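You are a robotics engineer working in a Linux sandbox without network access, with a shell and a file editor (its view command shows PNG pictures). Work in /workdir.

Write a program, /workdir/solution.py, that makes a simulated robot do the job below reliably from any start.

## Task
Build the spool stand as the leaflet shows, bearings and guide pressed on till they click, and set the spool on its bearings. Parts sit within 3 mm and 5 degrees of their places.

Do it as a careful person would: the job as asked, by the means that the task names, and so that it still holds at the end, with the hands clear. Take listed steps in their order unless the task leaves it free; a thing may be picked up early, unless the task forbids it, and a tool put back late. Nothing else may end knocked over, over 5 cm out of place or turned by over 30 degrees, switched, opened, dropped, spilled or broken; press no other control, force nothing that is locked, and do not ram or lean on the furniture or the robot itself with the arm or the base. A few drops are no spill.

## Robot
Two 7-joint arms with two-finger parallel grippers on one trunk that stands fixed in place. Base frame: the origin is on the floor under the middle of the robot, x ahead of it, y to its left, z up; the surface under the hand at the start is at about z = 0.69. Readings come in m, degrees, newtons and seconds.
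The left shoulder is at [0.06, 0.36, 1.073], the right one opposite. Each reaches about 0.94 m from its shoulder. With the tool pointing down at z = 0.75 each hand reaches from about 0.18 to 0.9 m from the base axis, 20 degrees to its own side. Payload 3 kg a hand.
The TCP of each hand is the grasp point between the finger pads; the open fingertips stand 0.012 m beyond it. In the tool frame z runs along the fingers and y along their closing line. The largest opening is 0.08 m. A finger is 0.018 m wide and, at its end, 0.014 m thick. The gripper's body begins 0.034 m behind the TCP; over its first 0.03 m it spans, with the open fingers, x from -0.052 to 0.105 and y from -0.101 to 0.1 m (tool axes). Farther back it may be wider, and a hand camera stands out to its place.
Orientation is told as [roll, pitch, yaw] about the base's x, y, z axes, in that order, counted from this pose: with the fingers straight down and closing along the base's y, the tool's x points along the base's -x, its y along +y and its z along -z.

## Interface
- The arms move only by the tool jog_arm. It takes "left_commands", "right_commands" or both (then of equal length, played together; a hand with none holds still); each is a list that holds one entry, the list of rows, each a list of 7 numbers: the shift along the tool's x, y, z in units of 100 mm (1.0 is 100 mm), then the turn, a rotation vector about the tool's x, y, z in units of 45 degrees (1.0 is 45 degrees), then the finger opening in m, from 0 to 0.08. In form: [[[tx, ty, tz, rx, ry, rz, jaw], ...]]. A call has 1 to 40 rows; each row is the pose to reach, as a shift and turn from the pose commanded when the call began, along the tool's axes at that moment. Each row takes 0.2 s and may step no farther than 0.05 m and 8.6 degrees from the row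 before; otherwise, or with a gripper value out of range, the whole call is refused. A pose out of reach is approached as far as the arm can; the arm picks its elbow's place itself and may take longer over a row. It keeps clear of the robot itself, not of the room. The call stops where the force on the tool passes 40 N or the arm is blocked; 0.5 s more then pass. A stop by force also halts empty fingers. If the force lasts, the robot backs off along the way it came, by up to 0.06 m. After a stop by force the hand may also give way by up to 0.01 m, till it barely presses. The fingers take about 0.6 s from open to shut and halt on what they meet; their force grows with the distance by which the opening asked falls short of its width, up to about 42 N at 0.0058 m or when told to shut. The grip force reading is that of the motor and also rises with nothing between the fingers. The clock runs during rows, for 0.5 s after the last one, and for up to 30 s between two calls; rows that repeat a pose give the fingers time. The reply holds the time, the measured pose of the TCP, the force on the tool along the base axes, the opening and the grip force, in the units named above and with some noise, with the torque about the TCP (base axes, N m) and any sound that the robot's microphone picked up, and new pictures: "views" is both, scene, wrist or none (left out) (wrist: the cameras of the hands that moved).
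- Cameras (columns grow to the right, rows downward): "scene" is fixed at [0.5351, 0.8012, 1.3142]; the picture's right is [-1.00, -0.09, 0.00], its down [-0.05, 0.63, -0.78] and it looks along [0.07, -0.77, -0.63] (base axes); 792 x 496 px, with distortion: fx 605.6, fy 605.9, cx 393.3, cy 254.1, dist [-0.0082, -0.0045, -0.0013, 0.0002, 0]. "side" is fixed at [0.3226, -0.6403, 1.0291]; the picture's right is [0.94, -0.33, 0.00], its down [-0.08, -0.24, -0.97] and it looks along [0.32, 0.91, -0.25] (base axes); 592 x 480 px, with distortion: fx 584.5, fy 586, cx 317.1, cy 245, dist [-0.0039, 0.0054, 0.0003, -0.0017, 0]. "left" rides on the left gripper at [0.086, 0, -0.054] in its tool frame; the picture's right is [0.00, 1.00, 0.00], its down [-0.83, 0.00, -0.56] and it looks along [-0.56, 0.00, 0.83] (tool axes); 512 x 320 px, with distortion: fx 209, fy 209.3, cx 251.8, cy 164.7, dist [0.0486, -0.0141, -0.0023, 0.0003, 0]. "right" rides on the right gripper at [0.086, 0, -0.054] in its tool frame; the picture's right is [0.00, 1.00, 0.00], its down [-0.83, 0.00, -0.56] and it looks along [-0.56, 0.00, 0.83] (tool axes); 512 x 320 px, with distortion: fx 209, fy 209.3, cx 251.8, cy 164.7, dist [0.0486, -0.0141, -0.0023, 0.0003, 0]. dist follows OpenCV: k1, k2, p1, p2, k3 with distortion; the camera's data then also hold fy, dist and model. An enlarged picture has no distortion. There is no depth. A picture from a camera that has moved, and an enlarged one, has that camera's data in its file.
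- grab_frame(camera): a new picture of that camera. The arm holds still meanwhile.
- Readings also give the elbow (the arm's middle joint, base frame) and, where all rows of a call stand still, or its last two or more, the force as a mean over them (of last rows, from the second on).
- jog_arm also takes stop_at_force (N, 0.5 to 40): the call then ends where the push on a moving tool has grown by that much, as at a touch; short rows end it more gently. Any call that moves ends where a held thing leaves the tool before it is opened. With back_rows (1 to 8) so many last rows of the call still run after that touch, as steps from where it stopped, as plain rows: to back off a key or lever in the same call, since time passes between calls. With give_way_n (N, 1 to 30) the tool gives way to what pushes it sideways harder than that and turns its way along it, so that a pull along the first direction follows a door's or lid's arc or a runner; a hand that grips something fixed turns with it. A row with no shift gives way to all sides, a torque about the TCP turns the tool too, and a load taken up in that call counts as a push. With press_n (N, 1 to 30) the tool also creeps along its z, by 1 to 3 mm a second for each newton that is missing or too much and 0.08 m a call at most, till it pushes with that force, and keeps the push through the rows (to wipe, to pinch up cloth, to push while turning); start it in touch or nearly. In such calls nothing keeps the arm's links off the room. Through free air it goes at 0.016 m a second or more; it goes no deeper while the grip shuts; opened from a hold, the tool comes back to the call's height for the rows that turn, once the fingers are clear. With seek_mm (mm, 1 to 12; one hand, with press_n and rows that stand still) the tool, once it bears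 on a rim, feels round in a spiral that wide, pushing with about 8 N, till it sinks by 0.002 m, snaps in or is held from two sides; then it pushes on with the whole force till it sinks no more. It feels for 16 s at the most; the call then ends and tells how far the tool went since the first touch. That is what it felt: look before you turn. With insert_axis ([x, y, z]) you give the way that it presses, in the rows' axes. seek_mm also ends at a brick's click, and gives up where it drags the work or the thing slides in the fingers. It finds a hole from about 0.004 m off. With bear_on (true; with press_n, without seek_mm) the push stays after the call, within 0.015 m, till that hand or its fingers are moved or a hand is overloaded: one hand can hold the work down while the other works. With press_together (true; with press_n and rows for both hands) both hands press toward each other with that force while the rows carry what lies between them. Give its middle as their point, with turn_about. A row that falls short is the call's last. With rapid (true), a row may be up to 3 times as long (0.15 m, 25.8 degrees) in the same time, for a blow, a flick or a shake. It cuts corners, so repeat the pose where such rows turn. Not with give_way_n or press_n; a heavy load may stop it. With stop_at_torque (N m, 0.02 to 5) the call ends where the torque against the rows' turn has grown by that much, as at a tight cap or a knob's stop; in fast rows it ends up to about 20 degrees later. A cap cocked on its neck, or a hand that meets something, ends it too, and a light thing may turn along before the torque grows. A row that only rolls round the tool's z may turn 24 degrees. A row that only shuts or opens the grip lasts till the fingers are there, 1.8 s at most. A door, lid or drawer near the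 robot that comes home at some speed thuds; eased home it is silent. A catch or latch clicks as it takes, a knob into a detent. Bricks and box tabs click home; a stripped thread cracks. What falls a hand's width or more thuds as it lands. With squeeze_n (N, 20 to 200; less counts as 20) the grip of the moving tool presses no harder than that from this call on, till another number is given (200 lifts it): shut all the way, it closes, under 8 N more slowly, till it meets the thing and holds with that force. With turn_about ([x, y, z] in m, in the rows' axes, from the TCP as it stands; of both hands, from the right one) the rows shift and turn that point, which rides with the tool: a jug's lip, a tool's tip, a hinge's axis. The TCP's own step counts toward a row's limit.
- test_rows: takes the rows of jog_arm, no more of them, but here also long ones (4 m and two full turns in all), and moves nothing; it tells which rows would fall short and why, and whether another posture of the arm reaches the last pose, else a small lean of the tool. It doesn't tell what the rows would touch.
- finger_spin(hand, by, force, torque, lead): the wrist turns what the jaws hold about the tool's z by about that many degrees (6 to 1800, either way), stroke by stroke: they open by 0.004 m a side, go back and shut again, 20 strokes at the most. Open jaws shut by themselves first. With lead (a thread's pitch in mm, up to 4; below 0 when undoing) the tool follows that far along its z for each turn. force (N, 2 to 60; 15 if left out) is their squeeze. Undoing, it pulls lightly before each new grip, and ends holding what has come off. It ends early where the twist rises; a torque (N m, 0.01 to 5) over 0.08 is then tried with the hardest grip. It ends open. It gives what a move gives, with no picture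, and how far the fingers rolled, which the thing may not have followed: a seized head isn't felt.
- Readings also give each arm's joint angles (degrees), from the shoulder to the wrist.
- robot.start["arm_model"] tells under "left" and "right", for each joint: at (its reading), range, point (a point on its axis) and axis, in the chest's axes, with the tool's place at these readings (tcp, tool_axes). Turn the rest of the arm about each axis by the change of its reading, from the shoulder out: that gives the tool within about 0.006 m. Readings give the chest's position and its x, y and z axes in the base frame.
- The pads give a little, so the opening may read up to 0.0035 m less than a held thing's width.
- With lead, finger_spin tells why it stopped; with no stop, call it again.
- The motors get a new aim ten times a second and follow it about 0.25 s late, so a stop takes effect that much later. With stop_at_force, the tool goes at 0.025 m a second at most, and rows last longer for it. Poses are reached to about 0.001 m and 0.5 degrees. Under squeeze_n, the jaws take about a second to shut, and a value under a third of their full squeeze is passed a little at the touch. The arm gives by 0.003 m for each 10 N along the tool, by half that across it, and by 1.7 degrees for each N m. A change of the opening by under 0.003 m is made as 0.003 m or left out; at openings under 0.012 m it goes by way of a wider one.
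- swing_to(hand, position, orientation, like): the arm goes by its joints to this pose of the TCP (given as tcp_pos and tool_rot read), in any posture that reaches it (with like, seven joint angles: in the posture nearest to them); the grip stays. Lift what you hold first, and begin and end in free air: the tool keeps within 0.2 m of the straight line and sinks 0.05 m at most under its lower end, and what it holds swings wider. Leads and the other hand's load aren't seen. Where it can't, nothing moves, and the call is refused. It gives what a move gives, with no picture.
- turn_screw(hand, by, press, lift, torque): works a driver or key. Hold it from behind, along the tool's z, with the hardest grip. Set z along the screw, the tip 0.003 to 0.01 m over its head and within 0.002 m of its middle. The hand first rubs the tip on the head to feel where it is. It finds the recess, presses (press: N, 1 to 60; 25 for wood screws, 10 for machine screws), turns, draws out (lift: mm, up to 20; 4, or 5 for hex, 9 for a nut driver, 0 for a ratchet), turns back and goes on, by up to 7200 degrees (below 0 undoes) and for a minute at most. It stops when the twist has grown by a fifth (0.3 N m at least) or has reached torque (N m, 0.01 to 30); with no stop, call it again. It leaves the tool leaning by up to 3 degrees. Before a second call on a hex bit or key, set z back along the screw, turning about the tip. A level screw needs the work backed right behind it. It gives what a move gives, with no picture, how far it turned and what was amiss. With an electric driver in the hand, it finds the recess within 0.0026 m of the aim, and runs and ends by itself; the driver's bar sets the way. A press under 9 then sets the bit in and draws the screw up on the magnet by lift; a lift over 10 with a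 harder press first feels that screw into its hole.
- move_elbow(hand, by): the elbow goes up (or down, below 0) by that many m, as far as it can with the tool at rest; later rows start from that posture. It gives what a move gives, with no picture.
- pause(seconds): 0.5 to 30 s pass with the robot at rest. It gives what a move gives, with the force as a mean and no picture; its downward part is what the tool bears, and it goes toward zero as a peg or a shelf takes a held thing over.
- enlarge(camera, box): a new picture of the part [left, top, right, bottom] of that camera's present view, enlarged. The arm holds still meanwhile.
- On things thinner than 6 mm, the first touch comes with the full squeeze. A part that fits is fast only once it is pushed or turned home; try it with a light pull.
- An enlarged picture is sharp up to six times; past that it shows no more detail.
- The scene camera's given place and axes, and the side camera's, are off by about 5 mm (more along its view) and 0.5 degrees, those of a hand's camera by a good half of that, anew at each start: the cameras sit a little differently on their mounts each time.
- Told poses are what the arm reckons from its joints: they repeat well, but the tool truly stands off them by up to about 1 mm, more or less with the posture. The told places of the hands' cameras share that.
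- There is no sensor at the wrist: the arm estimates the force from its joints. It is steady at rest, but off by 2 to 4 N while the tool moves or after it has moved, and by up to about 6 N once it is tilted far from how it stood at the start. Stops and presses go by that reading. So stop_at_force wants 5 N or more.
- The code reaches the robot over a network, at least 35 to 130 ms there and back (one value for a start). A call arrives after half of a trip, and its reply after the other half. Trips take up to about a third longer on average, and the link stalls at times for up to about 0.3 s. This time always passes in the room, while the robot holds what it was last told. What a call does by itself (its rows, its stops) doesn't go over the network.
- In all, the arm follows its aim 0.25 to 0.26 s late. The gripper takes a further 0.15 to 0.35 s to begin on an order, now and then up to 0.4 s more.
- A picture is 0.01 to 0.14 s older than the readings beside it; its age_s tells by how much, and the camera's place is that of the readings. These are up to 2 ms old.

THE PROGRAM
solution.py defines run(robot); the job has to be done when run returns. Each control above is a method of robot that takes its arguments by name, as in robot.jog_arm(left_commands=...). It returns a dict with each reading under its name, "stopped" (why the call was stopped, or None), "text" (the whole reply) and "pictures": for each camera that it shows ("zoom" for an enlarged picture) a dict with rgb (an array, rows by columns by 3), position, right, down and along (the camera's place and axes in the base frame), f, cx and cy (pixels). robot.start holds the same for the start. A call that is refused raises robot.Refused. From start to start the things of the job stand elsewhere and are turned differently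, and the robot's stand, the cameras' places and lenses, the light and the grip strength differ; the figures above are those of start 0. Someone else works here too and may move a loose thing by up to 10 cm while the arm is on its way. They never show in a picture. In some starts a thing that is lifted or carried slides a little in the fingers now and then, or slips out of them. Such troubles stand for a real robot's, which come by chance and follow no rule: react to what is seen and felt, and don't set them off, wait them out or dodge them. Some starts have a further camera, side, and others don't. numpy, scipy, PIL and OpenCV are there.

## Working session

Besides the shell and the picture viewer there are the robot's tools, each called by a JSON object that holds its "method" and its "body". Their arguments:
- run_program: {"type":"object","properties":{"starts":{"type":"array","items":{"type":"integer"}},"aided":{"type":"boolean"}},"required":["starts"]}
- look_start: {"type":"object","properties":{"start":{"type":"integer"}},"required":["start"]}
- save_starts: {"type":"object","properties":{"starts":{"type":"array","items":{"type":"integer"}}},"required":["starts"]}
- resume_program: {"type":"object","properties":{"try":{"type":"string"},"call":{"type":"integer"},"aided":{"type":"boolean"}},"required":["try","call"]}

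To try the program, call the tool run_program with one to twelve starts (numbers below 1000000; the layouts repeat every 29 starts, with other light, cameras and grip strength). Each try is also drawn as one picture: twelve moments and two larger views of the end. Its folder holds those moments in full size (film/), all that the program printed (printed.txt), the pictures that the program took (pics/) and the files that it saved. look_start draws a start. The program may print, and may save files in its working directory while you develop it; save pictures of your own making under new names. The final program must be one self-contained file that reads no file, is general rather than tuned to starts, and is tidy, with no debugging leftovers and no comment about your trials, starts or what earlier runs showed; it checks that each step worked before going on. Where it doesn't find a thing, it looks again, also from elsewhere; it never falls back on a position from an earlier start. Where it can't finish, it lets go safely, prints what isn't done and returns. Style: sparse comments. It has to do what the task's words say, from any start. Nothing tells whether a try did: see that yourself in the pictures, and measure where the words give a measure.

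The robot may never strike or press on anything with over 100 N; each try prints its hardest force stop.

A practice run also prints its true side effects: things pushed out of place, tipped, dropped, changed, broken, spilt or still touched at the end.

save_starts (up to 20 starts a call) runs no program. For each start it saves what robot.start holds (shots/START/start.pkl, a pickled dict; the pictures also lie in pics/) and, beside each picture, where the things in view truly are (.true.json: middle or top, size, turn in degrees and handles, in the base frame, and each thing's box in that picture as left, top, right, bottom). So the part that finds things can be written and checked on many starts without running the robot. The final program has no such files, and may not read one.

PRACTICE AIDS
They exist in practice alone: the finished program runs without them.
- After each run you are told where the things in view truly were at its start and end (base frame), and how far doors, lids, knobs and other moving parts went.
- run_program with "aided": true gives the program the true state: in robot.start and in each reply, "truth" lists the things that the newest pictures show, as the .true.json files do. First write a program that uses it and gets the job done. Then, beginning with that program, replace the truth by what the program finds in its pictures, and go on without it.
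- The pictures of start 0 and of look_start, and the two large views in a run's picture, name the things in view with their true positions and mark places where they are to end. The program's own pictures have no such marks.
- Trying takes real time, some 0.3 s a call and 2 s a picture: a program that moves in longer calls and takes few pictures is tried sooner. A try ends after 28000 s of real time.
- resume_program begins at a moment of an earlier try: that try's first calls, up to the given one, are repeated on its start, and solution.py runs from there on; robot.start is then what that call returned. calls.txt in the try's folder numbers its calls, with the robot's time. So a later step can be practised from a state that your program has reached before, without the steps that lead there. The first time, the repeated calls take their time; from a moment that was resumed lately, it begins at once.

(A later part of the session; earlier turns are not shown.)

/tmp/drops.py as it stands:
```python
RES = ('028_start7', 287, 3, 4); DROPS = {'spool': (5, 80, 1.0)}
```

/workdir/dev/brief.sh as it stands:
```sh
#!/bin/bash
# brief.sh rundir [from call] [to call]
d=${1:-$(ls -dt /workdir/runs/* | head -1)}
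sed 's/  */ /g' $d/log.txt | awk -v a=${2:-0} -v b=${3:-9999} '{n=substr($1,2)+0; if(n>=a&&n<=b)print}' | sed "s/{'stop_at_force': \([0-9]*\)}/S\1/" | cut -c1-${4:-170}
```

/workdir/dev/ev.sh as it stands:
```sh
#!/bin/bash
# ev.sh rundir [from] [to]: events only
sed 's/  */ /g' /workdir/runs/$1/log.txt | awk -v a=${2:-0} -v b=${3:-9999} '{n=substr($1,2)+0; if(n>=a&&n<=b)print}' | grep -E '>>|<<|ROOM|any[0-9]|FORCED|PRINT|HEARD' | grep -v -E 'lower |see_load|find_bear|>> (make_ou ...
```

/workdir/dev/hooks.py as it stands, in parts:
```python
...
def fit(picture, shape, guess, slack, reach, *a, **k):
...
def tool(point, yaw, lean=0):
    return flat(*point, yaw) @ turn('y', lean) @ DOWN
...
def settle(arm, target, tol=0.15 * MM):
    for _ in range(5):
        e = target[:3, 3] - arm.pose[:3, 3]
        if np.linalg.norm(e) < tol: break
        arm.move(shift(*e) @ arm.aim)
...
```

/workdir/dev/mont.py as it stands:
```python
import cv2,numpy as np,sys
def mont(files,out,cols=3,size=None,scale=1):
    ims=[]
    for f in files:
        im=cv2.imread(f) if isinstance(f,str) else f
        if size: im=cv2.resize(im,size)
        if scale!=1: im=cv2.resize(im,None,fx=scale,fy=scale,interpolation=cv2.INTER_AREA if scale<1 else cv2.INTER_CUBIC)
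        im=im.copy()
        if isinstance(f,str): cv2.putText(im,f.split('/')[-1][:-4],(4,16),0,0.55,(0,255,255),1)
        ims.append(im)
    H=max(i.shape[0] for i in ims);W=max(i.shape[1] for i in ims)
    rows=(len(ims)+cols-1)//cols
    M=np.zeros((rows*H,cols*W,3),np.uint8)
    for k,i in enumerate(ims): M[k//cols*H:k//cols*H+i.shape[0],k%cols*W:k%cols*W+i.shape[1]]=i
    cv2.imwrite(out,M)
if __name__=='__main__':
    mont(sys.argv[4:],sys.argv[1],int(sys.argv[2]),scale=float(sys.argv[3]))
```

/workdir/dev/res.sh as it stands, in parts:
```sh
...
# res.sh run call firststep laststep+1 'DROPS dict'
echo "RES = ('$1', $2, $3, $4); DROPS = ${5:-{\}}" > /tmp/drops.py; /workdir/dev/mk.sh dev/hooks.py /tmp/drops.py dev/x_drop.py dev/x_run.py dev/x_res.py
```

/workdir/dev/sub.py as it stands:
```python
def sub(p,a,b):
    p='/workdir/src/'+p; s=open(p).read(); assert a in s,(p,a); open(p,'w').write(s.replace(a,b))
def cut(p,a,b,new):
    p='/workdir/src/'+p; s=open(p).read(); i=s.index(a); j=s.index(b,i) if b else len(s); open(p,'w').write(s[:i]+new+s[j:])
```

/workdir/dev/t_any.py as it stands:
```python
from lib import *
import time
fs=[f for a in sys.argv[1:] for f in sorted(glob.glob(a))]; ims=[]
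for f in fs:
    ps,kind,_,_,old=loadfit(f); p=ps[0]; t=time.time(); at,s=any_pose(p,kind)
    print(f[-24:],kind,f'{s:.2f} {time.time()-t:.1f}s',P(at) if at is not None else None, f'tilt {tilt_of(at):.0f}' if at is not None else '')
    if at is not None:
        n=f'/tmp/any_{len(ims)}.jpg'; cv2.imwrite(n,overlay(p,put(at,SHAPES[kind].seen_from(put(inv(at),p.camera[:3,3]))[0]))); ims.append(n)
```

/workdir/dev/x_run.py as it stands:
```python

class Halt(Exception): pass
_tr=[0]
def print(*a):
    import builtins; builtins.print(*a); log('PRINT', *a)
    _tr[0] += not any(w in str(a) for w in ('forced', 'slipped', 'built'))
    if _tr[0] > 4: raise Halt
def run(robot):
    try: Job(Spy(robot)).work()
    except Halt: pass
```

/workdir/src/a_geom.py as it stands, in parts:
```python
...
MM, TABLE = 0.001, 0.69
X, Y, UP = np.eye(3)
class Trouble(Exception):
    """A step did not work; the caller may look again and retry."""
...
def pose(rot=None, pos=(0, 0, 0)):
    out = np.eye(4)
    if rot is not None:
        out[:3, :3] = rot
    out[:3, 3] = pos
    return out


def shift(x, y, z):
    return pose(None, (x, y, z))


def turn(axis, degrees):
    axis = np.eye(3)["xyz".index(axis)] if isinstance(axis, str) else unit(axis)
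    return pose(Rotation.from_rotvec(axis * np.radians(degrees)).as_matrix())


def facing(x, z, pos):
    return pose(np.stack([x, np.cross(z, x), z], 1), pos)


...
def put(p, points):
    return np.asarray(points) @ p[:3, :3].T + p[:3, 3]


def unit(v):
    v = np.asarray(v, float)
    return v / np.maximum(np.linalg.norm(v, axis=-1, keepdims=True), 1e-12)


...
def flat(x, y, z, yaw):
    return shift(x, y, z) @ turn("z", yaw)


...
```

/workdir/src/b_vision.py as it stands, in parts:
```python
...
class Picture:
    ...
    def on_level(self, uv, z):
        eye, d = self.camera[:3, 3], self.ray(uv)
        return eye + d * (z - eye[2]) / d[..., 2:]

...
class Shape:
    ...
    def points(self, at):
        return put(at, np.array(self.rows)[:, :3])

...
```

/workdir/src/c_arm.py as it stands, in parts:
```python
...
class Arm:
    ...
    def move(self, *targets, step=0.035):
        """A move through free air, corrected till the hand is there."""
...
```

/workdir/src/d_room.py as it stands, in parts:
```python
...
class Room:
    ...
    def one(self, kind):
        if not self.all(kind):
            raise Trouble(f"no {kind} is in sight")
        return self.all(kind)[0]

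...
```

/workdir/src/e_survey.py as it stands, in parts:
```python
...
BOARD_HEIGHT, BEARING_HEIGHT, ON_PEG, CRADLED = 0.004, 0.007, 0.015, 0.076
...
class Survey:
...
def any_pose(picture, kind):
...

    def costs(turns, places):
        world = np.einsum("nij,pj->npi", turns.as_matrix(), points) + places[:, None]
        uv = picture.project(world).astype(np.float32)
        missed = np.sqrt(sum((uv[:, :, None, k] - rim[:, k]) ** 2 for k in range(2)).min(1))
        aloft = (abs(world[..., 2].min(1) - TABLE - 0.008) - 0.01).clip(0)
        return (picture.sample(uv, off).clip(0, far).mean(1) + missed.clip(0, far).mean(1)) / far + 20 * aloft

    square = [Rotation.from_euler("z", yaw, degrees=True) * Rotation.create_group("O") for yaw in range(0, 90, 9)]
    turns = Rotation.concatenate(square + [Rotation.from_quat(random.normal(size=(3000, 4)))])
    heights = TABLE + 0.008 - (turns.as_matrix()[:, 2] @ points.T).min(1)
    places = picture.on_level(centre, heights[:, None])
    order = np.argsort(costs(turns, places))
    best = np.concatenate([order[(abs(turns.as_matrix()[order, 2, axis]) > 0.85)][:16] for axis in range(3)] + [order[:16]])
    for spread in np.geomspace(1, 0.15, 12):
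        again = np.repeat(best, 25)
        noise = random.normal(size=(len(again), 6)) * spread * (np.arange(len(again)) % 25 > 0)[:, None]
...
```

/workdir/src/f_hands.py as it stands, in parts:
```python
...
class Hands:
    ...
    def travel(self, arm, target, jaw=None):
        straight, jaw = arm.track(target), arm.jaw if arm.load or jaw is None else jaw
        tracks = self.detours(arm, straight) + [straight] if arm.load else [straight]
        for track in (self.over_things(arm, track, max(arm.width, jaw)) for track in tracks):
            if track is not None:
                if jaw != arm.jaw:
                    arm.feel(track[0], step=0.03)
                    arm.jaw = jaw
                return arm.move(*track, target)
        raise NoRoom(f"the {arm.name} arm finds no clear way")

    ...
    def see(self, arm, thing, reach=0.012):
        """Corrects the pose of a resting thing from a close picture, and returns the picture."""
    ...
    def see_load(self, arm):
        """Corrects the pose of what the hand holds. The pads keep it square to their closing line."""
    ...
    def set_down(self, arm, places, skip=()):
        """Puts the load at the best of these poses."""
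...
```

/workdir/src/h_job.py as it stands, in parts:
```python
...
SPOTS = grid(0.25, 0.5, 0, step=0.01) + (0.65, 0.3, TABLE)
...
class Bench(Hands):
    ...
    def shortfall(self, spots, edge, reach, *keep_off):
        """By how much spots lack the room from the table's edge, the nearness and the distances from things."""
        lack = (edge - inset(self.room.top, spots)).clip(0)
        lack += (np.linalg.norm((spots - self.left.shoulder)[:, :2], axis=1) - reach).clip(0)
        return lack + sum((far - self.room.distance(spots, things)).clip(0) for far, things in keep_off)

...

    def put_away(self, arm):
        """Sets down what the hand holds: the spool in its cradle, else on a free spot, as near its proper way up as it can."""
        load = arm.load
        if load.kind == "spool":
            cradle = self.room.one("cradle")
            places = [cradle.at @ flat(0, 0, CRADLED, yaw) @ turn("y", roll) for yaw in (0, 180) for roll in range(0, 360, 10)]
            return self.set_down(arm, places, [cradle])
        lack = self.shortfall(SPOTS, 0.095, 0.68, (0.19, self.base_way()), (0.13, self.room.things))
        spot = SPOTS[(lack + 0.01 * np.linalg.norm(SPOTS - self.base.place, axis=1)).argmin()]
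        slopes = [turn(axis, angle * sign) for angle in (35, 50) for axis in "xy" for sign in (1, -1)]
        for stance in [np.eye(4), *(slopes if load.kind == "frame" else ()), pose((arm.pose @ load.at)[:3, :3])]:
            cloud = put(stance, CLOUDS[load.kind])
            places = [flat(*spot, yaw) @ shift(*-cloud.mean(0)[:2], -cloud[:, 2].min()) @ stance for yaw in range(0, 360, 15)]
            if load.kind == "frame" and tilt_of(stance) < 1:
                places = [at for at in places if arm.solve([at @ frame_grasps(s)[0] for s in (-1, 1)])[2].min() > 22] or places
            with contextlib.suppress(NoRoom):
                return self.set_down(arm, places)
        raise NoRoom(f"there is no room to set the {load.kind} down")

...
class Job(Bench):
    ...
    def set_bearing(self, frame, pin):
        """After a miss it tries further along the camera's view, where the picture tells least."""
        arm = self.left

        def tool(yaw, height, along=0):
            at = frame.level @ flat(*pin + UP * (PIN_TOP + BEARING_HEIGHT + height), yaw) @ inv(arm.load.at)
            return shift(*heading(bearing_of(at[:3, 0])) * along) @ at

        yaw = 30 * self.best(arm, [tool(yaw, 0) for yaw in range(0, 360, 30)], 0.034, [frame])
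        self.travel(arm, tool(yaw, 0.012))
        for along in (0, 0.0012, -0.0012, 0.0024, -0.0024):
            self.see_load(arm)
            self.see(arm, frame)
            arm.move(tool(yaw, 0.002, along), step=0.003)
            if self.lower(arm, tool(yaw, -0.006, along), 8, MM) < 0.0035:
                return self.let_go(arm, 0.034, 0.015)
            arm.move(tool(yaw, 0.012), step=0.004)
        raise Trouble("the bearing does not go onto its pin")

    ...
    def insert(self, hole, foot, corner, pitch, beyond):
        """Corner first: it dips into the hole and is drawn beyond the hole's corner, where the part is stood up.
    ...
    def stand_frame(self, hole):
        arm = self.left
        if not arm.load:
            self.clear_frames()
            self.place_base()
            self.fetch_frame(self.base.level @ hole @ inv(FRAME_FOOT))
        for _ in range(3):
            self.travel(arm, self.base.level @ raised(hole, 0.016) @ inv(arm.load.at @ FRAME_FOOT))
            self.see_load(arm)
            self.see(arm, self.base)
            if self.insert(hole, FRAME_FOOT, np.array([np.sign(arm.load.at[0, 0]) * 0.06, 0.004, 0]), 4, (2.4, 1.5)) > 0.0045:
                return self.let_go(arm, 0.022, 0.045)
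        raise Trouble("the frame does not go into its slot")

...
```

```bash
cd /workdir; dev/ev.sh 031_start7 | grep -v -E '>> (load|spool|recover)'
```

```text
[287] << seated False [ 461.22 -223.1 -27. ] rpy[ 0. 0. 53.68]
[287] >> pick left spool 0.08 
[295] >> lower_spool
[300] FORCED DROP spool [751.7 275. 875.8] rpy[-167.5 0.8 117.8]
[300] PRINT the spool: forced drop of the spool
[313] ROOM base[732 272 706]-63
[313] PRINT the spool: no spool is in sight
[322] ROOM base[732 272 706]-63
[322] PRINT the spool: no spool is in sight
[329] ROOM base[787 254 706]27
[329] PRINT the spool: no spool is in sight
[336] ROOM base[787 253 706]27
[336] PRINT the spool: no spool is in sight
[343] ROOM base[787 254 706]27
[343] PRINT the spool: no spool is in sight
```

```bash
cd /workdir; ls runs/031_start7/film | tail -3; ls runs/031_start7/pics/*.png | tail -22 | tr '\n' ' '; f=$(ls runs/031_start7/pics/*zoom.png | sed -n '4,6p'); python dev/mont.py /tmp/m.png 2 1 $f runs/031_start7/film/$(ls runs/031_start7/film | tail -1)
```

```text
09_756s.png
10_785s.png
11_785s.png
runs/031_start7/pics/337_zoom.png runs/031_start7/pics/344_zoom.png runs/031_start7/pics/345_zoom.png runs/031_start7/pics/356_zoom.png runs/031_start7/pics/357_zoom.png runs/031_start7/pics/358_zoom.png runs/031_start7/pics/366_zoom.png runs/031_start7/pics/367_zoom.png runs/031_start7/pics/368_zoom.png runs/031_start7/pics/374_zoom.png runs/031_start7/pics/375_zoom.png runs/031_start7/pics/376_zoom.png runs/031_start7/pics/382_zoom.png runs/031_start7/pics/383_zoom.png runs/031_start7/pics/384_zoom.png runs/031_start7/pics/389_zoom.png runs/031_start7/pics/390_zoom.png runs/031_start7/pics/391_zoom.png 
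```

View /tmp/m.png

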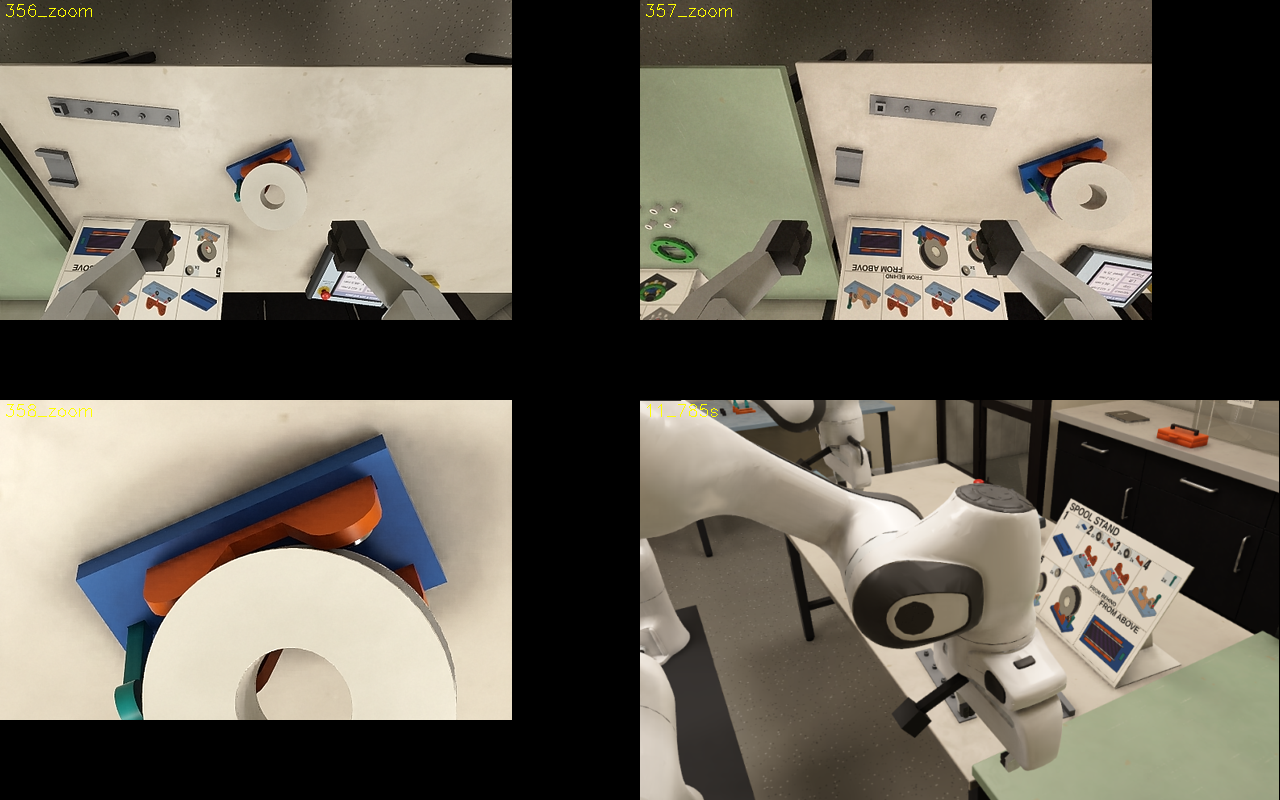

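```bash
cd /workdir/dev; cat > /tmp/e.py <<'E'
import sys; sys.path.insert(0,'/workdir/dev')
from sub import *
cut('h_job.py','    def put_away(self, arm):','        lack = self.shortfall(SPOTS, 0.095','''    def put_spool_away(self, arm):
        """Stands the spool on the nearest free spot; the right hand takes it back to the cradle."""
        if arm is self.right:
            cradle = self.room.one("cradle")
            places = [cradle.at @ flat(0, 0, CRADLED, yaw) @ turn("y", roll) for yaw in (0, 180) for roll in range(0, 360, 10)]
            return self.set_down(arm, places, [cradle])
        now = arm.pose @ arm.load.at
        lack = self.shortfall(SPOTS, 0.09, 0.68, (0.09, self.room.things))
        spot = SPOTS[(lack + 0.01 * np.linalg.norm(SPOTS - now[:3, 3], axis=1)).argmin()]
        level = facing(unit(np.cross(now[:3, 1] * (1, 1, 0), UP)), UP, spot + UP * 0.07)
        self.set_down(arm, [level @ turn("y", roll) for roll in range(0, 360, 10)])

    def put_away(self, arm):
        """Sets what the hand holds on a free spot, as near its proper way up as it can."""
        load = arm.load
        if load.kind == "spool":
            return self.put_spool_away(arm)
''')
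sub('h_job.py','''            self.see(arm, self.base)
            self.see_load(arm)
            self.travel(arm, tool(side, -4, 30, 12))''','''            self.see_load(arm)
            if np.linalg.norm(arm.load.place) > 0.063:
                raise Trouble("the spool has slid out to the fingertips")
            self.see(arm, self.base)
            self.travel(arm, tool(side, -4, 30, 12))''')
sub('f_hands.py','''                return arm.move(*track, target)''','''                return arm.move(*track, target, step=0.016 if arm.load and arm.load.kind == "spool" else 0.035)''')
E
python /tmp/e.py; cd ..; echo "DROPS = {'frame': (5, 45, 0.75)}" > /tmp/drops.py; dev/mk.sh dev/hooks.py /tmp/drops.py dev/x_drop.py dev/x_run.py; sed -n '/def track/,/return poses/p' src/c_arm.py | grep -n 018
```

```text
4:        share = np.linspace(0, 1, int(max(abs(q1 - q0).max() / 5, apart(self.aim, target)[0] / 0.018)) + 2)
```

```bash
cd /workdir/dev; python - <<'E'
from sub import *
sub('f_hands.py',''', step=0.016 if arm.load and arm.load.kind == "spool" else 0.035)''',')')
E
cd ..; dev/mk.sh dev/hooks.py /tmp/drops.py dev/x_drop.py dev/x_run.py
```

```text
(no output)
```

{"method": "run_program", "body": {"starts": [10,11,12], "aided": true}}

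```text
start 10: the program ran to its end; ended at 1741 s after 861 calls; force stops 0; side effects: none; picture: runs/032_start10/film.png
truly, at the start (base frame, m): stand base middle [0.736, 0.056, 0.698], turned 10.0 degrees; side frame middle [0.591, 0.372, 0.699], turned 46.0 degrees; side frame middle [0.672, 0.22, 0.699], turned 155.0 degrees; sample spool middle [0.779, -0.057, 0.766], turned -8.0 degrees; ball bearing middle [0.581, 0.096, 0.705], turned -90.0 degrees; ball bearing middle [0.581, 0.043, 0.705], turned -90.0 degrees; ball bearing middle [0.58, -0.01, 0.705], turned -90.0 degrees; ball bearing middle [0.58, -0.063, 0.705], turned -90.0 degrees; filament guide middle [0.58, -0.116, 0.733], turned -90.0 degrees; peg board middle [0.58, -0.01, 0.699], turned -90.0 degrees; spool cradle middle [0.779, -0.057, 0.698], turned -8.0 degrees
truly, at the end (base frame, m): stand base middle [0.71, 0.202, 0.698], turned 19.0 degrees; side frame middle [0.706, 0.176, 0.721], turned -161.0 degrees; side frame middle [0.691, 0.22, 0.721], turned 19.0 degrees; sample spool middle [0.698, 0.199, 0.793], turned 19.0 degrees; ball bearing middle [0.744, 0.193, 0.724], turned 17.0 degrees; ball bearing middle [0.652, 0.203, 0.724], turned -160.0 degrees; ball bearing middle [0.732, 0.23, 0.724], turned -161.0 degrees; ball bearing middle [0.665, 0.166, 0.724], turned 19.0 degrees; filament guide middle [0.776, 0.225, 0.735], turned -161.0 degrees
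truly, parts that move: spare teaching panel stop button slides from 0 (shut) to 5 (open) mm: 0 at the start, 0 to 0 on the way, 0 at the end
the first frame: the frame slipped out of the left hand
the first frame: forced drop of the frame
the first frame: the bearing slipped out of the left hand
the first frame: forced drop of the frame
the first frame: forced drop of the frame
the first frame: forced drop of the frame
the first frame: forced drop of the frame
the second frame: the bearing slipped out of the left hand
the second frame: the frame does not go into its slot
the second frame: the frame does not go into its slot
the second frame: the frame does not go into its slot
The stand is built and carries the spool.

start 11: the program ran to its end; ended at 1199 s after 561 calls; force stops 0; side effects: none; picture: runs/032_start11/film.png
truly, at the start (base frame, m): stand base middle [0.755, 0.096, 0.698], turned -87.0 degrees; side frame middle [0.637, 0.295, 0.699], turned -91.0 degrees; side frame middle [0.744, 0.309, 0.699], turned -86.0 degrees; sample spool middle [0.769, -0.118, 0.766], turned -2.0 degrees; ball bearing middle [0.62, 0.157, 0.705], turned -82.0 degrees; ball bearing middle [0.627, 0.104, 0.705], turned -82.0 degrees; ball bearing middle [0.635, 0.052, 0.705], turned -82.0 degrees; ball bearing middle [0.642, -0.001, 0.705], turned -82.0 degrees; filament guide middle [0.65, -0.053, 0.733], turned -82.0 degrees; spool cradle middle [0.769, -0.118, 0.698], turned -2.0 degrees; peg board middle [0.635, 0.052, 0.699], turned -82.0 degrees; leaflet middle [0.961, 0.057, 0.823], turned -91.0 degrees
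truly, at the end (base frame, m): stand base middle [0.681, 0.314, 0.698], turned -86.0 degrees; side frame middle [0.657, 0.324, 0.721], turned 94.0 degrees; side frame middle [0.704, 0.327, 0.721], turned -86.0 degrees; sample spool middle [0.68, 0.326, 0.793], turned 93.0 degrees; ball bearing middle [0.664, 0.282, 0.724], turned 94.0 degrees; ball bearing middle [0.659, 0.366, 0.723], turned 94.0 degrees; ball bearing middle [0.697, 0.369, 0.724], turned -86.0 degrees; ball bearing middle [0.703, 0.285, 0.724], turned -86.0 degrees; filament guide middle [0.686, 0.244, 0.735], turned -86.0 degrees
truly, parts that move: spare teaching panel stop button slides from 0 (shut) to 5 (open) mm: 0 at the start, 0 to 0 on the way, 0 at the end
the first frame: the frame slipped out of the left hand
the first frame: forced drop of the frame
the first frame: the left hand has no room there
the first frame: forced drop of the frame
the first frame: forced drop of the frame
the first frame: forced drop of the frame
the first frame: forced drop of the frame
The stand is built and carries the spool.

start 12: the program ran to its end; ended at 926 s after 486 calls; force stops 1, the hardest at 40 N; side effects: none; picture: runs/032_start12/film.png
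truly, at the start (base frame, m): stand base middle [0.799, 0.036, 0.698], turned 87.0 degrees; side frame middle [0.642, 0.294, 0.699], turned -91.0 degrees; side frame middle [0.8, 0.223, 0.699], turned 61.0 degrees; sample spool middle [0.748, -0.149, 0.766], turned 13.0 degrees; ball bearing middle [0.626, 0.012, 0.705], turned -89.0 degrees; ball bearing middle [0.627, -0.041, 0.705], turned -89.0 degrees; ball bearing middle [0.628, -0.094, 0.705], turned -89.0 degrees; ball bearing middle [0.629, -0.147, 0.705], turned -89.0 degrees; filament guide middle [0.63, -0.2, 0.733], turned -89.0 degrees; peg board middle [0.628, -0.094, 0.699], turned -89.0 degrees; spool cradle middle [0.748, -0.149, 0.698], turned 13.0 degrees
truly, at the end (base frame, m): stand base middle [0.717, 0.181, 0.698], turned 87.0 degrees; side frame middle [0.719, 0.398, 0.699], turned -157.0 degrees; side frame middle [0.68, 0.631, 0.699], turned 105.0 degrees; sample spool middle [0.748, -0.149, 0.766], turned 13.0 degrees; ball bearing middle [0.687, 0.59, 0.703], turned -16.0 degrees; ball bearing middle [0.666, 0.671, 0.703], turned -16.0 degrees; ball bearing middle [0.759, 0.411, 0.703], turned -97.0 degrees; ball bearing middle [0.681, 0.379, 0.703], turned -123.0 degrees; filament guide middle [0.63, -0.2, 0.733], turned -89.0 degrees
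the first frame: forced drop of the frame
the first frame: forced drop of the frame
the first frame: forced drop of the frame
the first frame: forced drop of the frame
the first frame: forced drop of the frame
the first frame: the left hand has no room there
the first frame: the left arm was stopped: stopped in row 2 (left hand): the force on the tool passed its limit at 40 N (the readings are from after the stop); the commanded pose is now the measured one
the first frame: the frame slipped out of the left hand
the first frame: the frame is not to be made out
the first frame: the left hand has no room there
the first frame: the left hand has no room there
```

```bash
cd /workdir; dev/ev.sh 032_start12 | grep -v -E '>> (pick left bearing|set_bear|recover|build_side)|HEARD|<< press|gaps' | sed 's/spool\[[^]]*\][-0-9]* //; s/guide\[[^]]*\][-0-9]*//' | tail -n +8 | cut -c1-140
```

```text
[51] << make_out frame [702.26 440.58 694.61] rpy[ -0.44 0.03 -90.01] False tilt 0
[53] any29 frame share 1.00 1.7s
[53] << make_out frame [821.69 209.36 694.2 ] rpy[ 0.63 -0.01 60.84] False tilt 1
[53] ROOM base[798 36 706]87 frame[702 441 695]-90 frame[822 209 694]61 
[53] >> move_aside frame
[53] >> pick left frame 0.036 
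[60] >> put_away left
[61] FORCED DROP frame [778.4 355.4 732.3] rpy[-179.7 -0.2 167.3]
[61] PRINT the first frame: forced drop of the frame
[86] any44 frame share 0.97 2.1s
[86] << make_out frame [702.31 440.36 694.56] rpy[ -0.56 0.12 -89.91] False tilt 1
[88] any45 frame share 0.97 1.4s
[88] << make_out frame [813.98 378.42 693.85] rpy[ 0.67 0.12 75.64] False tilt 1
[88] ROOM base[798 36 706]87 frame[702 440 695]-90 frame[814 378 694]76 
[103] ROOM base[716 181 706]87 frame[700 440 694]-90 frame[811 378 694]76 
[149] >> pick left frame 0.036 
[158] FORCED DROP frame [753.2 306.2 747. ] rpy[-172.5 23. 75.9]
[158] PRINT the first frame: forced drop of the frame
[186] any84 frame share 0.99 2.1s
[186] << make_out frame [701.22 441.62 694.53] rpy[ -0.37 -0.04 -90.54] False tilt 0
[188] any85 frame share 0.99 2.3s
[188] << make_out frame [777.81 320.66 694.53] rpy[ 0.6 0.16 73.89] False tilt 1
[188] ROOM base[716 181 706]87 frame[701 442 695]-91 frame[778 321 695]74 
[188] >> move_aside frame
[188] >> pick left frame 0.036 
[195] >> put_away left
[197] FORCED DROP frame [694.3 634.8 716.4] rpy[179.9 0.2 -75.4]
[197] PRINT the first frame: forced drop of the frame
[222] any100 frame share 1.00 1.4s
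[222] << make_out frame [701.43 441.52 694.47] rpy[ -0.31 0.07 -90.49] False tilt 0
[224] any101 frame share 0.99 1.5s
[224] << make_out frame [704.03 636.67 693.99] rpy[ 0.57 -0.02 104.62] False tilt 1
[224] ROOM base[716 181 706]87 frame[701 442 694]-90 frame[704 637 694]105 
[276] >> pick left frame 0.036 
[284] FORCED DROP frame [711.3 368.2 734.4] rpy[-168.1 -9.6 -159. ]
[284] PRINT the first frame: forced drop of the frame
[312] any126 frame share 0.99 1.5s
[312] << make_out frame [703.98 636.95 694.19] rpy[ 0.57 -0.05 104.63] False tilt 1
[314] any127 frame share 0.63 2.0s
[314] << make_out frame [707.38 388.03 679.5 ] rpy[148.58 3.27 36.03] True tilt 148
[314] ROOM base[716 181 706]87 frame[704 637 694]105 frame[707 388 680]36/tilt148 
[314] >> move_aside frame
[314] >> pick left frame 0.036 
[314] PRINT the first frame: the left hand has no room there
[341] any141 frame share 0.56 2.0s
[341] << make_out frame [706.51 392.25 711.2 ] rpy[-161.66 3.93 36.56] True tilt 161
[343] any142 frame share 0.99 2.1s
[343] << make_out frame [704.13 636.58 694.15] rpy[ 0.63 -0.06 104.64] False tilt 1
[343] ROOM base[716 181 706]87 frame[707 392 711]37/tilt161 frame[704 637 694]105 
[343] >> move_aside frame
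[343] >> pick left frame 0.036 
[353] >> put_away left
[356] PRINT the first frame: the left arm was stopped: stopped in row 2 (left hand): the force on the tool passed its limit at 40 N (the rea
[381] any158 frame share 0.99 1.9s
[381] << make_out frame [704.1 636.67 694.31] rpy[ 0.64 0.01 104.65] False tilt 1
[383] any159 frame share 0.92 1.8s
[383] << make_out frame [709.06 465.58 694.31] rpy[ -0.59 0.09 -127.6 ] False tilt 1
[383] ROOM base[717 181 706]87 frame[704 637 694]105 frame[709 466 694]-128 
[385] >> pick left frame 0.036 
[393] PRINT the first frame: the frame slipped out of the left hand
[421] any177 frame share 0.43 1.3s
[421] PRINT the first frame: the frame is not to be made out
[446] any191 frame share 1.00 1.3s
[446] << make_out frame [703.93 636.8 694.08] rpy[ 0.59 -0.02 104.61] False tilt 1
[448] any192 frame share 0.69 1.5s
[448] << make_out frame [709.54 418.57 682.94] rpy[158.55 1.72 22.38] True tilt 158
[448] ROOM base[716 181 706]87 frame[704 637 694]105 frame[710 419 683]22/tilt158 
[448] >> move_aside frame
[448] >> pick left frame 0.066 
[451] PRINT the first frame: the left hand has no room there
[479] any207 frame share 0.69 1.5s
[479] << make_out frame [709.53 418.68 683.33] rpy[159.34 1.64 22.42] True tilt 159
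[482] any208 frame share 0.99 1.4s
[482] << make_out frame [703.96 636.66 693.94] rpy[ 0.62 -0.01 104.63] False tilt 1
[482] ROOM base[717 181 706]87 frame[710 419 683]22/tilt159 frame[704 637 694]105 
[482] >> move_aside frame
[482] >> pick left frame 0.066 
[486] PRINT the first frame: the left hand has no room there
```

```bash
cd /workdir/runs/032_start12; python ../../dev/mont.py /tmp/m.png 2 1 any127.jpg any141.jpg any177.jpg any207.jpg; ../../dev/brief.sh . 343 357 200 | grep -v '>>'
```

```text
[343] any142 frame share 0.99 2.1s
[343] << make_out frame [704.13 636.58 694.15] rpy[ 0.63 -0.06 104.64] False tilt 1
[343] ROOM spool[ 682 -150 766]-10 base[716 181 706]87 frame[707 392 711]37/tilt161 frame[704 637 694]105 guide[ 629 -200 694]-88
[344] jog l t=677.5 [678.7 629.9 860.1] [ 0. 0. 30.] F [ 0.6 -1.4 -1.7] w 0.0799 q [ 3 97 7] 
[345] jog l t=682.7 [713.9 384.5 748.2] [ 1.1 4.1 36.7] F [2. 0.4 0.1] w 0.0356 q [ 3 96 35] 
[346] fit143 orange share 0.85 [705.91 391.39 696.55] rpy[-175.92 1.26 37.28] moved [ 0.01 4.94 13.83] [-14.29 2.48 -1.23]
[347] jog l t=684.4 [714.9 382. 731.7] [ 4. 1.2 37.2] F [ 0.9 -0.6 -0.1] w 0.0356 q [ 0 95 39] 
[348] jog l t=685.6 [713.3 381.4 731.7] [ 4. 1.2 37.2] F [ 0.9 -0.1 -0.8] w 0.0356 q [ 0 96 39] 
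[349] fit144 orange share 0.91 [706.21 391.6 694.48] rpy[179.89 0.05 37.11] moved [0.41 0.16 2.06] [-4.19 1.21 0.13]
[350] jog l t=686.9 [711.8 383.4 722.4] [ 0.1 0.1 37.2] F [ 0.3 0. -0.3] w 0.0356 q [ 2 99 37] 
[351] jog l t=688.7 [711.9 383.3 704.1] [ 0.1 0.1 37.2] F [1.3 0. 0.8] w 0.0356 q [ 1 97 37] S10 
[351] << lower 0.1
[352] jog l t=690.3 [711.9 383.3 704.1] [ 0.1 0.1 37.2] F [1.3 0. 0.9] w 0.0191 q [ 1 97 37] 
[353] jog l t=692.0 [711.4 383.4 728.6] [ 0.1 0.1 37.2] F [-0.9 0.1 -2.6] w 0.0191 q [ 2 99 37] 
[353] !! set_down the left hand has no room there
[353] !! set_down the left hand has no room there
[353] !! set_down the left hand has no room there
[353] !! set_down the left hand has no room there
[353] !! set_down the left hand has no room there
[353] !! set_down the left hand has no room there
[353] !! set_down the left hand has no room there
[353] !! set_down the left hand has no room there
[353] !! set_down the left hand has no room there
[354] jog l t=694.9 [716.7 458.9 734.1] [ 0.2 0.1 52.3] F [ 0.7 -1.2 -0.8] w 0.0191 q [ 0 96 43] 
[355] jog l t=700.0 [717.7 458.9 704.2] [ 0.1 0.1 52.3] F [0.6 0. 1.9] w 0.0191 q [ 0 94 43] S6 
[355] off [ 0.2 -0.3 1.6] 0.1
[355] << lower 1.57
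[356] jog l t=701.2 [716.7 458.9 702.8] [ 0.1 0.1 52.3] F [ 1. -0.4 2.4] w 0.0353 q [ 0 94 43] stopped in row 2 (left hand): the force on the tool passed its limit at 40 N (the readings are from after
[356] !! set_down the left arm was stopped: stopped in row 2 (left hand): the force on the tool passed its limit at 40 N (the readings are from after the stop); the commanded pose is now the measured 
[356] !! put_away the left arm was stopped: stopped in row 2 (left hand): the force on the tool passed its limit at 40 N (the readings are from after the stop); the commanded pose is now the measured 
[356] !! move_aside the left arm was stopped: stopped in row 2 (left hand): the force on the tool passed its limit at 40 N (the readings are from after the stop); the commanded pose is now the measure
[356] !! build_side the left arm was stopped: stopped in row 2 (left hand): the force on the tool passed its limit at 40 N (the readings are from after the stop); the commanded pose is now the measure
[356] PRINT the first frame: the left arm was stopped: stopped in row 2 (left hand): the force on the tool passed its limit at 40 N (the readings are from after the stop); the commanded pose is now th
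[357] jog l t=702.8 [716.7 458.8 702.8] [ 0.1 0.1 52.3] F [ 1. -0.5 1.2] w 0.0472 q [ 0 94 43] 
```

View /tmp/m.png

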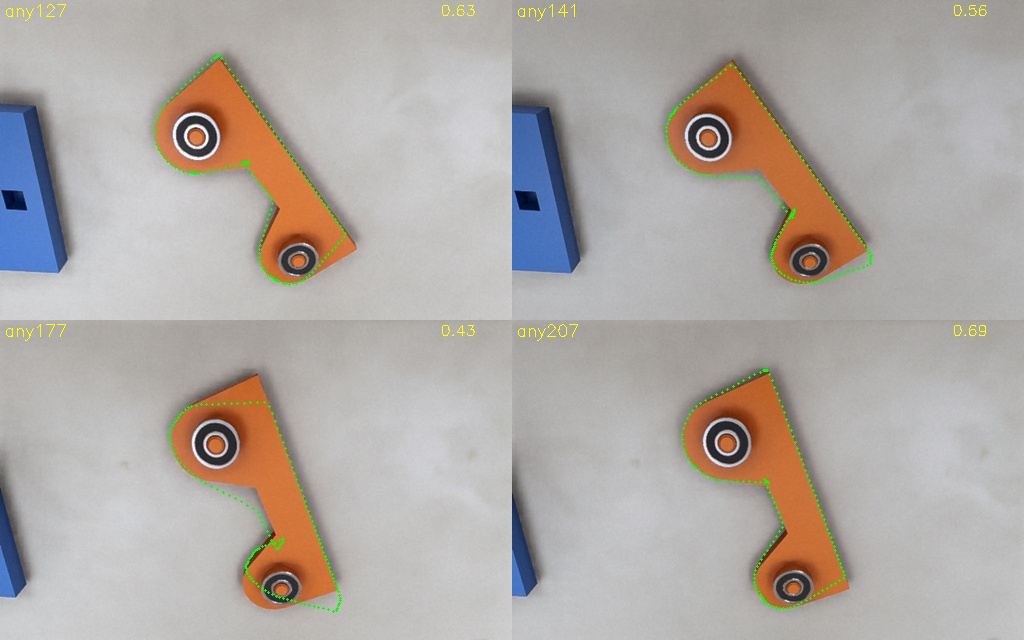

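```bash
cd /workdir/dev; cat > /tmp/e.py <<'E'
import sys; sys.path.insert(0,'/workdir/dev')
from sub import *
cut('e_survey.py','    square = [Rotation.from_euler',None,'''    def settle(turns, freedom):
        heights = TABLE + 0.008 * freedom[2] - (turns.as_matrix()[:, 2] @ points.T).min(1)
        places = picture.on_level(centre, heights[:, None])
        best = np.argsort(costs(turns, places))[:32]
        for spread in np.geomspace(1, 0.15, 12):
            again = np.repeat(best, 25)
            noise = random.normal(size=(len(again), 6)) * freedom * spread * (np.arange(len(again)) % 25 > 0)[:, None]
            turns, places = Rotation.from_rotvec(noise[:, 3:] * 0.15) * turns[again], places[again] + noise[:, :3] * 0.005
            cost = costs(turns, places).reshape(-1, 25)
            best = (np.arange(len(cost)) * 25 + cost.argmin(1))[np.argsort(cost.min(1))]
        return [pose(turns[k].as_matrix(), places[k]) @ shift(*-middle) for k in best[:12]]

    square = [Rotation.from_euler("z", yaw, degrees=True) * Rotation.create_group("O") for yaw in range(0, 90, 9)]
    anyhow = Rotation.from_quat(random.normal(size=(3000, 4)))
    guesses = settle(Rotation.concatenate(square), np.array([1, 1, 0, 0, 0, 1]))
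    for axis in range(3):
        guesses += settle(anyhow[abs(anyhow.as_matrix()[:, 2]).argmax(1) == axis], np.ones(6))
    fits = [fit(picture, shape, guess, (0.006, 0.006, 0.006, 8, 8, 8), 0.004) for guess in guesses]
    return max(fits, key=lambda f: f[1] - costs(Rotation.from_matrix([f[0][:3, :3]]), put(f[0], [middle]))[0])
''')
E
python /tmp/e.py; python t_any.py '../runs/028*/any*.pkl' '../runs/032*/any*.pkl' | awk '{print $1,$2,$3,$4,$NF}' | awk '$3<0.9 || ($5>3 && $5<177)'; python t_any.py '../runs/032_start12/any127.pkl'
```

```text
ns/028_start7/any044.pkl guide 0.83 2.8s 4
s/032_start10/any029.pkl frame 0.86 3.1s 0
s/032_start10/any082.pkl frame 0.84 3.1s 0
s/032_start10/any215.pkl frame 0.99 3.2s 169
s/032_start10/any235.pkl frame 0.85 2.9s 90
s/032_start10/any239.pkl frame 0.96 2.9s 10
s/032_start10/any259.pkl frame 0.96 2.8s 169
s/032_start11/any128.pkl frame 0.88 3.1s 163
s/032_start11/any146.pkl frame 0.88 3.0s 17
s/032_start11/any164.pkl frame 0.90 3.0s 163
s/032_start11/any182.pkl frame 0.98 2.8s 13
s/032_start12/any127.pkl frame 0.76 3.0s 9
s/032_start12/any141.pkl frame 0.77 3.1s 9
s/032_start12/any192.pkl frame 0.88 3.4s 179
s/032_start12/any127.pkl frame 0.76 3.3s [706.46 390.81 699.07] rpy[  -8.77    0.46 -142.77] tilt 9
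```

```bash
cd /workdir; dev/ev.sh 032_start10 480 | grep -v -E 'HEARD|pick left bear|set_bear' | sed 's/spool\[[^]]*\][-0-9]* //; s/guide\[[^]]*\][-0-9]*//' | cut -c1-130 | head -70
```

```text
[490] any187 frame share 0.99 1.7s
[490] << make_out frame [617.69 463.93 692.88] rpy[ 0.48 -0.1 54.95] False tilt 0
[490] ROOM base[709 202 706]18 frame[618 464 693]55  bearing[771 345 697]0
[490] >> build_side -1
[492] << gaps [-1.23, None]
[511] << press -0.9
[514] << gaps [-1.32, -0.42]
[514] >> pick left frame 0.036 
[524] >> hand_over left right 0.03 0.036
[535] >> hand_over right left 0.03 0.03
[550] << insert 0.06
[556] << insert -0.3
[562] << insert -0.24
[562] PRINT the second frame: the frame does not go into its slot
[562] >> recover False
[564] >> put_away left
[593] any215 frame share 0.99 2.0s
[593] << gaps [None, None]
[593] << make_out frame [637.55 410.29 696.87] rpy[ 169.37 0.19 -114.13] True tilt 169
[593] ROOM base[708 202 706]18 frame[638 410 697]-114/tilt169 
[593] >> build_side -1
[593] >> pick left frame 0.036 
[602] >> hand_over left right 0.03 0.036
[613] >> hand_over right left 0.03 0.03
[629] << insert 0.29
[635] << insert 0.21
[641] << insert -0.14
[641] PRINT the second frame: the frame does not go into its slot
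[641] >> recover False
[643] >> put_away left
[671] any235 frame share 0.85 1.7s
[671] << gaps [None, None]
[671] << make_out frame [622.94 418.4 688.7 ] rpy[89.83 0.31 48.77] True tilt 90
[671] ROOM base[709 202 706]18 frame[623 418 689]49/tilt90 
[671] >> build_side -1
[671] >> move_aside frame
[671] >> pick left frame 0.04 
[678] >> put_away left
[685] any239 frame share 0.96 2.0s
[685] << gaps [None, None]
[685] << make_out frame [622.66 412.31 696.93] rpy[ 170.04 -0.13 -146.67] True tilt 170
[685] >> pick left frame 0.036 
[693] >> hand_over left right 0.03 0.036
[704] >> hand_over right left 0.03 0.03
[719] << insert 0.4
[725] << insert -0.0
[731] << insert -0.18
[731] PRINT the second frame: the frame does not go into its slot
[731] >> recover False
[733] >> put_away left
[762] any259 frame share 0.96 1.8s
[762] << gaps [None, None]
[762] << make_out frame [634.52 412.51 696.94] rpy[ 169.42 0.12 -115.75] True tilt 169
[762] ROOM base[708 202 706]18 frame[635 413 697]-116/tilt169 
[762] >> build_side -1
[762] >> pick left frame 0.036 
[771] >> hand_over left right 0.03 0.036
[783] >> hand_over right left 0.03 0.03
[797] << insert 0.44
[803] << insert 0.13
[810] << insert 7.31
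[818] << press -0.7
[818] >> plant_guide
[818] >> pick left guide 0.034 
[825] >> feel_foot 
[834] << insert 8.2
[837] >> load_spool
[837] >> spool_seated
[837] << seated False [ -5.88 -265.97 -27. ] rpy[ 0. 0. -26.62]
[837] >> pick left spool 0.08 
```

```bash
cd /workdir; dev/brief.sh runs/032_start10 543 562 200 | grep -v -E '>>|!!'; dev/brief.sh runs/032_start10 804 812 200 | grep -v -E '>>|!!'
```

```text
[543] jog r t=1062.1 [ 417.8 -479. 1019.9] [-0.3 -0.3 0. ] F [-0.4 1.6 -0.8] w 0.0297 q [-16 153 -10] 
[543] off [-2.2 1. -0.1] 0.4
[544] jog r t=1063.2 [ 420. -480.2 1019.8] [ 0.2 -0.2 0. ] F [-0.4 1. -0.9] w 0.0297 q [-17 153 -11] 
[545] jog l t=1070.2 [691.1 166. 743.6] [-0.3 0.1 18.3] F [ 0.8 0.6 -0.6] w 0.0076 q [ 9 98 42] 
[546] fit199 orange share 0.81 [705.65 170.55 723.11] rpy[ 90.8 1.77 -161.42] moved [ 0.69 0.89 -0.23] [ 0.57 0.22 -2.04]
[547] fit200 blue share 0.97 [707.62 202.11 705.09] rpy[ 0.06 0.1 18.44] moved [-1.02 0.65 -0.91] [0.06 0.1 0.04]
[548] jog l t=1072.0 [693.4 164.4 736. ] [12.4 -1.8 17.9] F [ 0.5 -0.4 0.6] w 0.0076 q [ 2 90 50] 
[549] jog l t=1078.2 [690.4 164.4 727. ] [-0.1 1.2 18. ] F [-2.3 -0.7 10.3] w 0.0076 q [ 9 96 42] 
[549] off [ 0.8 -0.1 6. ] 0.9
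[550] jog l t=1079.6 [691.1 164.3 726.9] [-0.1 1.3 18. ] F [-3. -0.2 14. ] w 0.0076 q [ 9 95 42] S8 
[550] off [ 1.2 -0.8 7.9] 0.9
[550] << lower 7.94
[550] << insert 0.06
[551] jog l t=1081.6 [690.7 166.7 743.3] [ 0.2 2. 18. ] F [1. 0.5 0.9] w 0.0076 q [10 96 41] 
[552] fit201 orange share 0.79 [704.78 171.35 723.09] rpy[ 90.19 1.14 -161.75] moved [-0.27 0.79 0.15] [-0.08 0.05 -1.28]
[553] fit202 blue share 0.99 [707.74 202.1 705.04] rpy[ 0.02 0.1 18.42] moved [ 0.11 -0.04 -0.96] [ 0.02 0.1 -0.02]
[554] jog l t=1083.5 [693.1 164.6 735.7] [12.3 -0.6 17.9] F [0.4 0.6 0.4] w 0.0076 q [ 3 89 49] 
[555] jog l t=1089.7 [690.8 164. 726.9] [-0.1 2.4 18. ] F [-0.2 0.1 10.9] w 0.0076 q [11 95 42] 
[555] off [ 0.9 -0.5 6.4] 0.9
[556] jog l t=1091.1 [691.3 164. 726.8] [-0.2 2.6 18. ] F [-0.8 -1.4 15.1] w 0.0076 q [11 94 42] S8 
[556] off [ 1.1 -1.1 8.3] 0.8
[556] << lower 8.3
[556] << insert -0.3
[557] jog l t=1093.3 [691.3 166.5 742.9] [ 0.2 3.3 18. ] F [ 0.3 0.4 -0.1] w 0.0076 q [12 95 41] 
[558] fit203 orange share 0.75 [705.31 171.06 722.7 ] rpy[ 89.98 1.03 -161.87] moved [-0.37 0.33 -0.06] [-0.21 -0.13 -1.18]
[559] fit204 blue share 1.00 [707.83 202.01 705.13] rpy[ 0.06 0.12 18.41] moved [ 0.05 -0.12 -0.87] [ 0.06 0.12 -0.02]
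[560] jog l t=1095.1 [693.1 164.8 735.2] [11.8 0.6 18.1] F [0.8 1.1 1.1] w 0.0076 q [ 5 89 49] 
[561] jog l t=1101.3 [690.6 164.1 726.7] [-0.1 3.7 18. ] F [-1.3 1.3 10.3] w 0.0076 q [12 94 41] 
[561] off [ 0.6 -0.4 6.2] 0.8
[562] jog l t=1102.7 [691.2 163.9 726.7] [-0.1 3.8 18. ] F [-1.7 1.6 14.5] w 0.0076 q [12 93 41] S8 
[562] off [ 0.9 -1.2 8.2] 0.7
[562] << lower 8.24
[562] << insert -0.24
[562] PRINT the second frame: the frame does not go into its slot
[804] jog l t=1614.8 [689.9 165.2 741.9] [ 0.2 1.2 18.1] F [ 0.2 0.7 -1.8] w 0.0076 q [ 1 97 35] 
[805] jog l t=1616.0 [690.5 166.2 740.6] [ 0.2 1.2 18.1] F [ 0.2 0.1 -0.9] w 0.0076 q [ 1 97 35] 
[806] fit267 orange share 0.73 [705.53 171.28 721.92] rpy[ 90.08 1.22 -161.55] moved [-0.38 0.71 0.06] [-0.07 0.03 -1.45]
[807] fit268 blue share 0.99 [707.73 201.74 705.01] rpy[ 0.02 0.09 18.28] moved [-0.03 -0.17 -0.99] [ 0.02 0.09 -0.03]
[808] jog l t=1617.8 [692.8 164.5 733.3] [12. -1.2 17.4] F [ 0.8 0.1 -0.5] w 0.0076 q [-5 90 44] 
[809] jog l t=1624.0 [689. 164.3 718.1] [ 0.4 2.3 17.8] F [ 0.6 1.7 -0.7] w 0.0076 q [ 2 95 35] 
[810] jog l t=1625.4 [689.5 164.2 717.7] [ 0.3 2.2 17.8] F [-0.8 1. 1.6] w 0.0076 q [ 2 95 35] S8 
[810] << lower 0.69
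[810] << insert 7.31
[811] jog l t=1627.0 [689.6 164.5 717.8] [ 0.3 2.1 17.8] F [0.3 1.3 2.2] w 0.0223 q [ 2 95 35] 
[812] jog l t=1628.7 [689.1 164.4 761.7] [ 0.3 2.2 17.8] F [ 0.9 1.9 -1.5] w 0.0225 q [ 2 97 35] 
```

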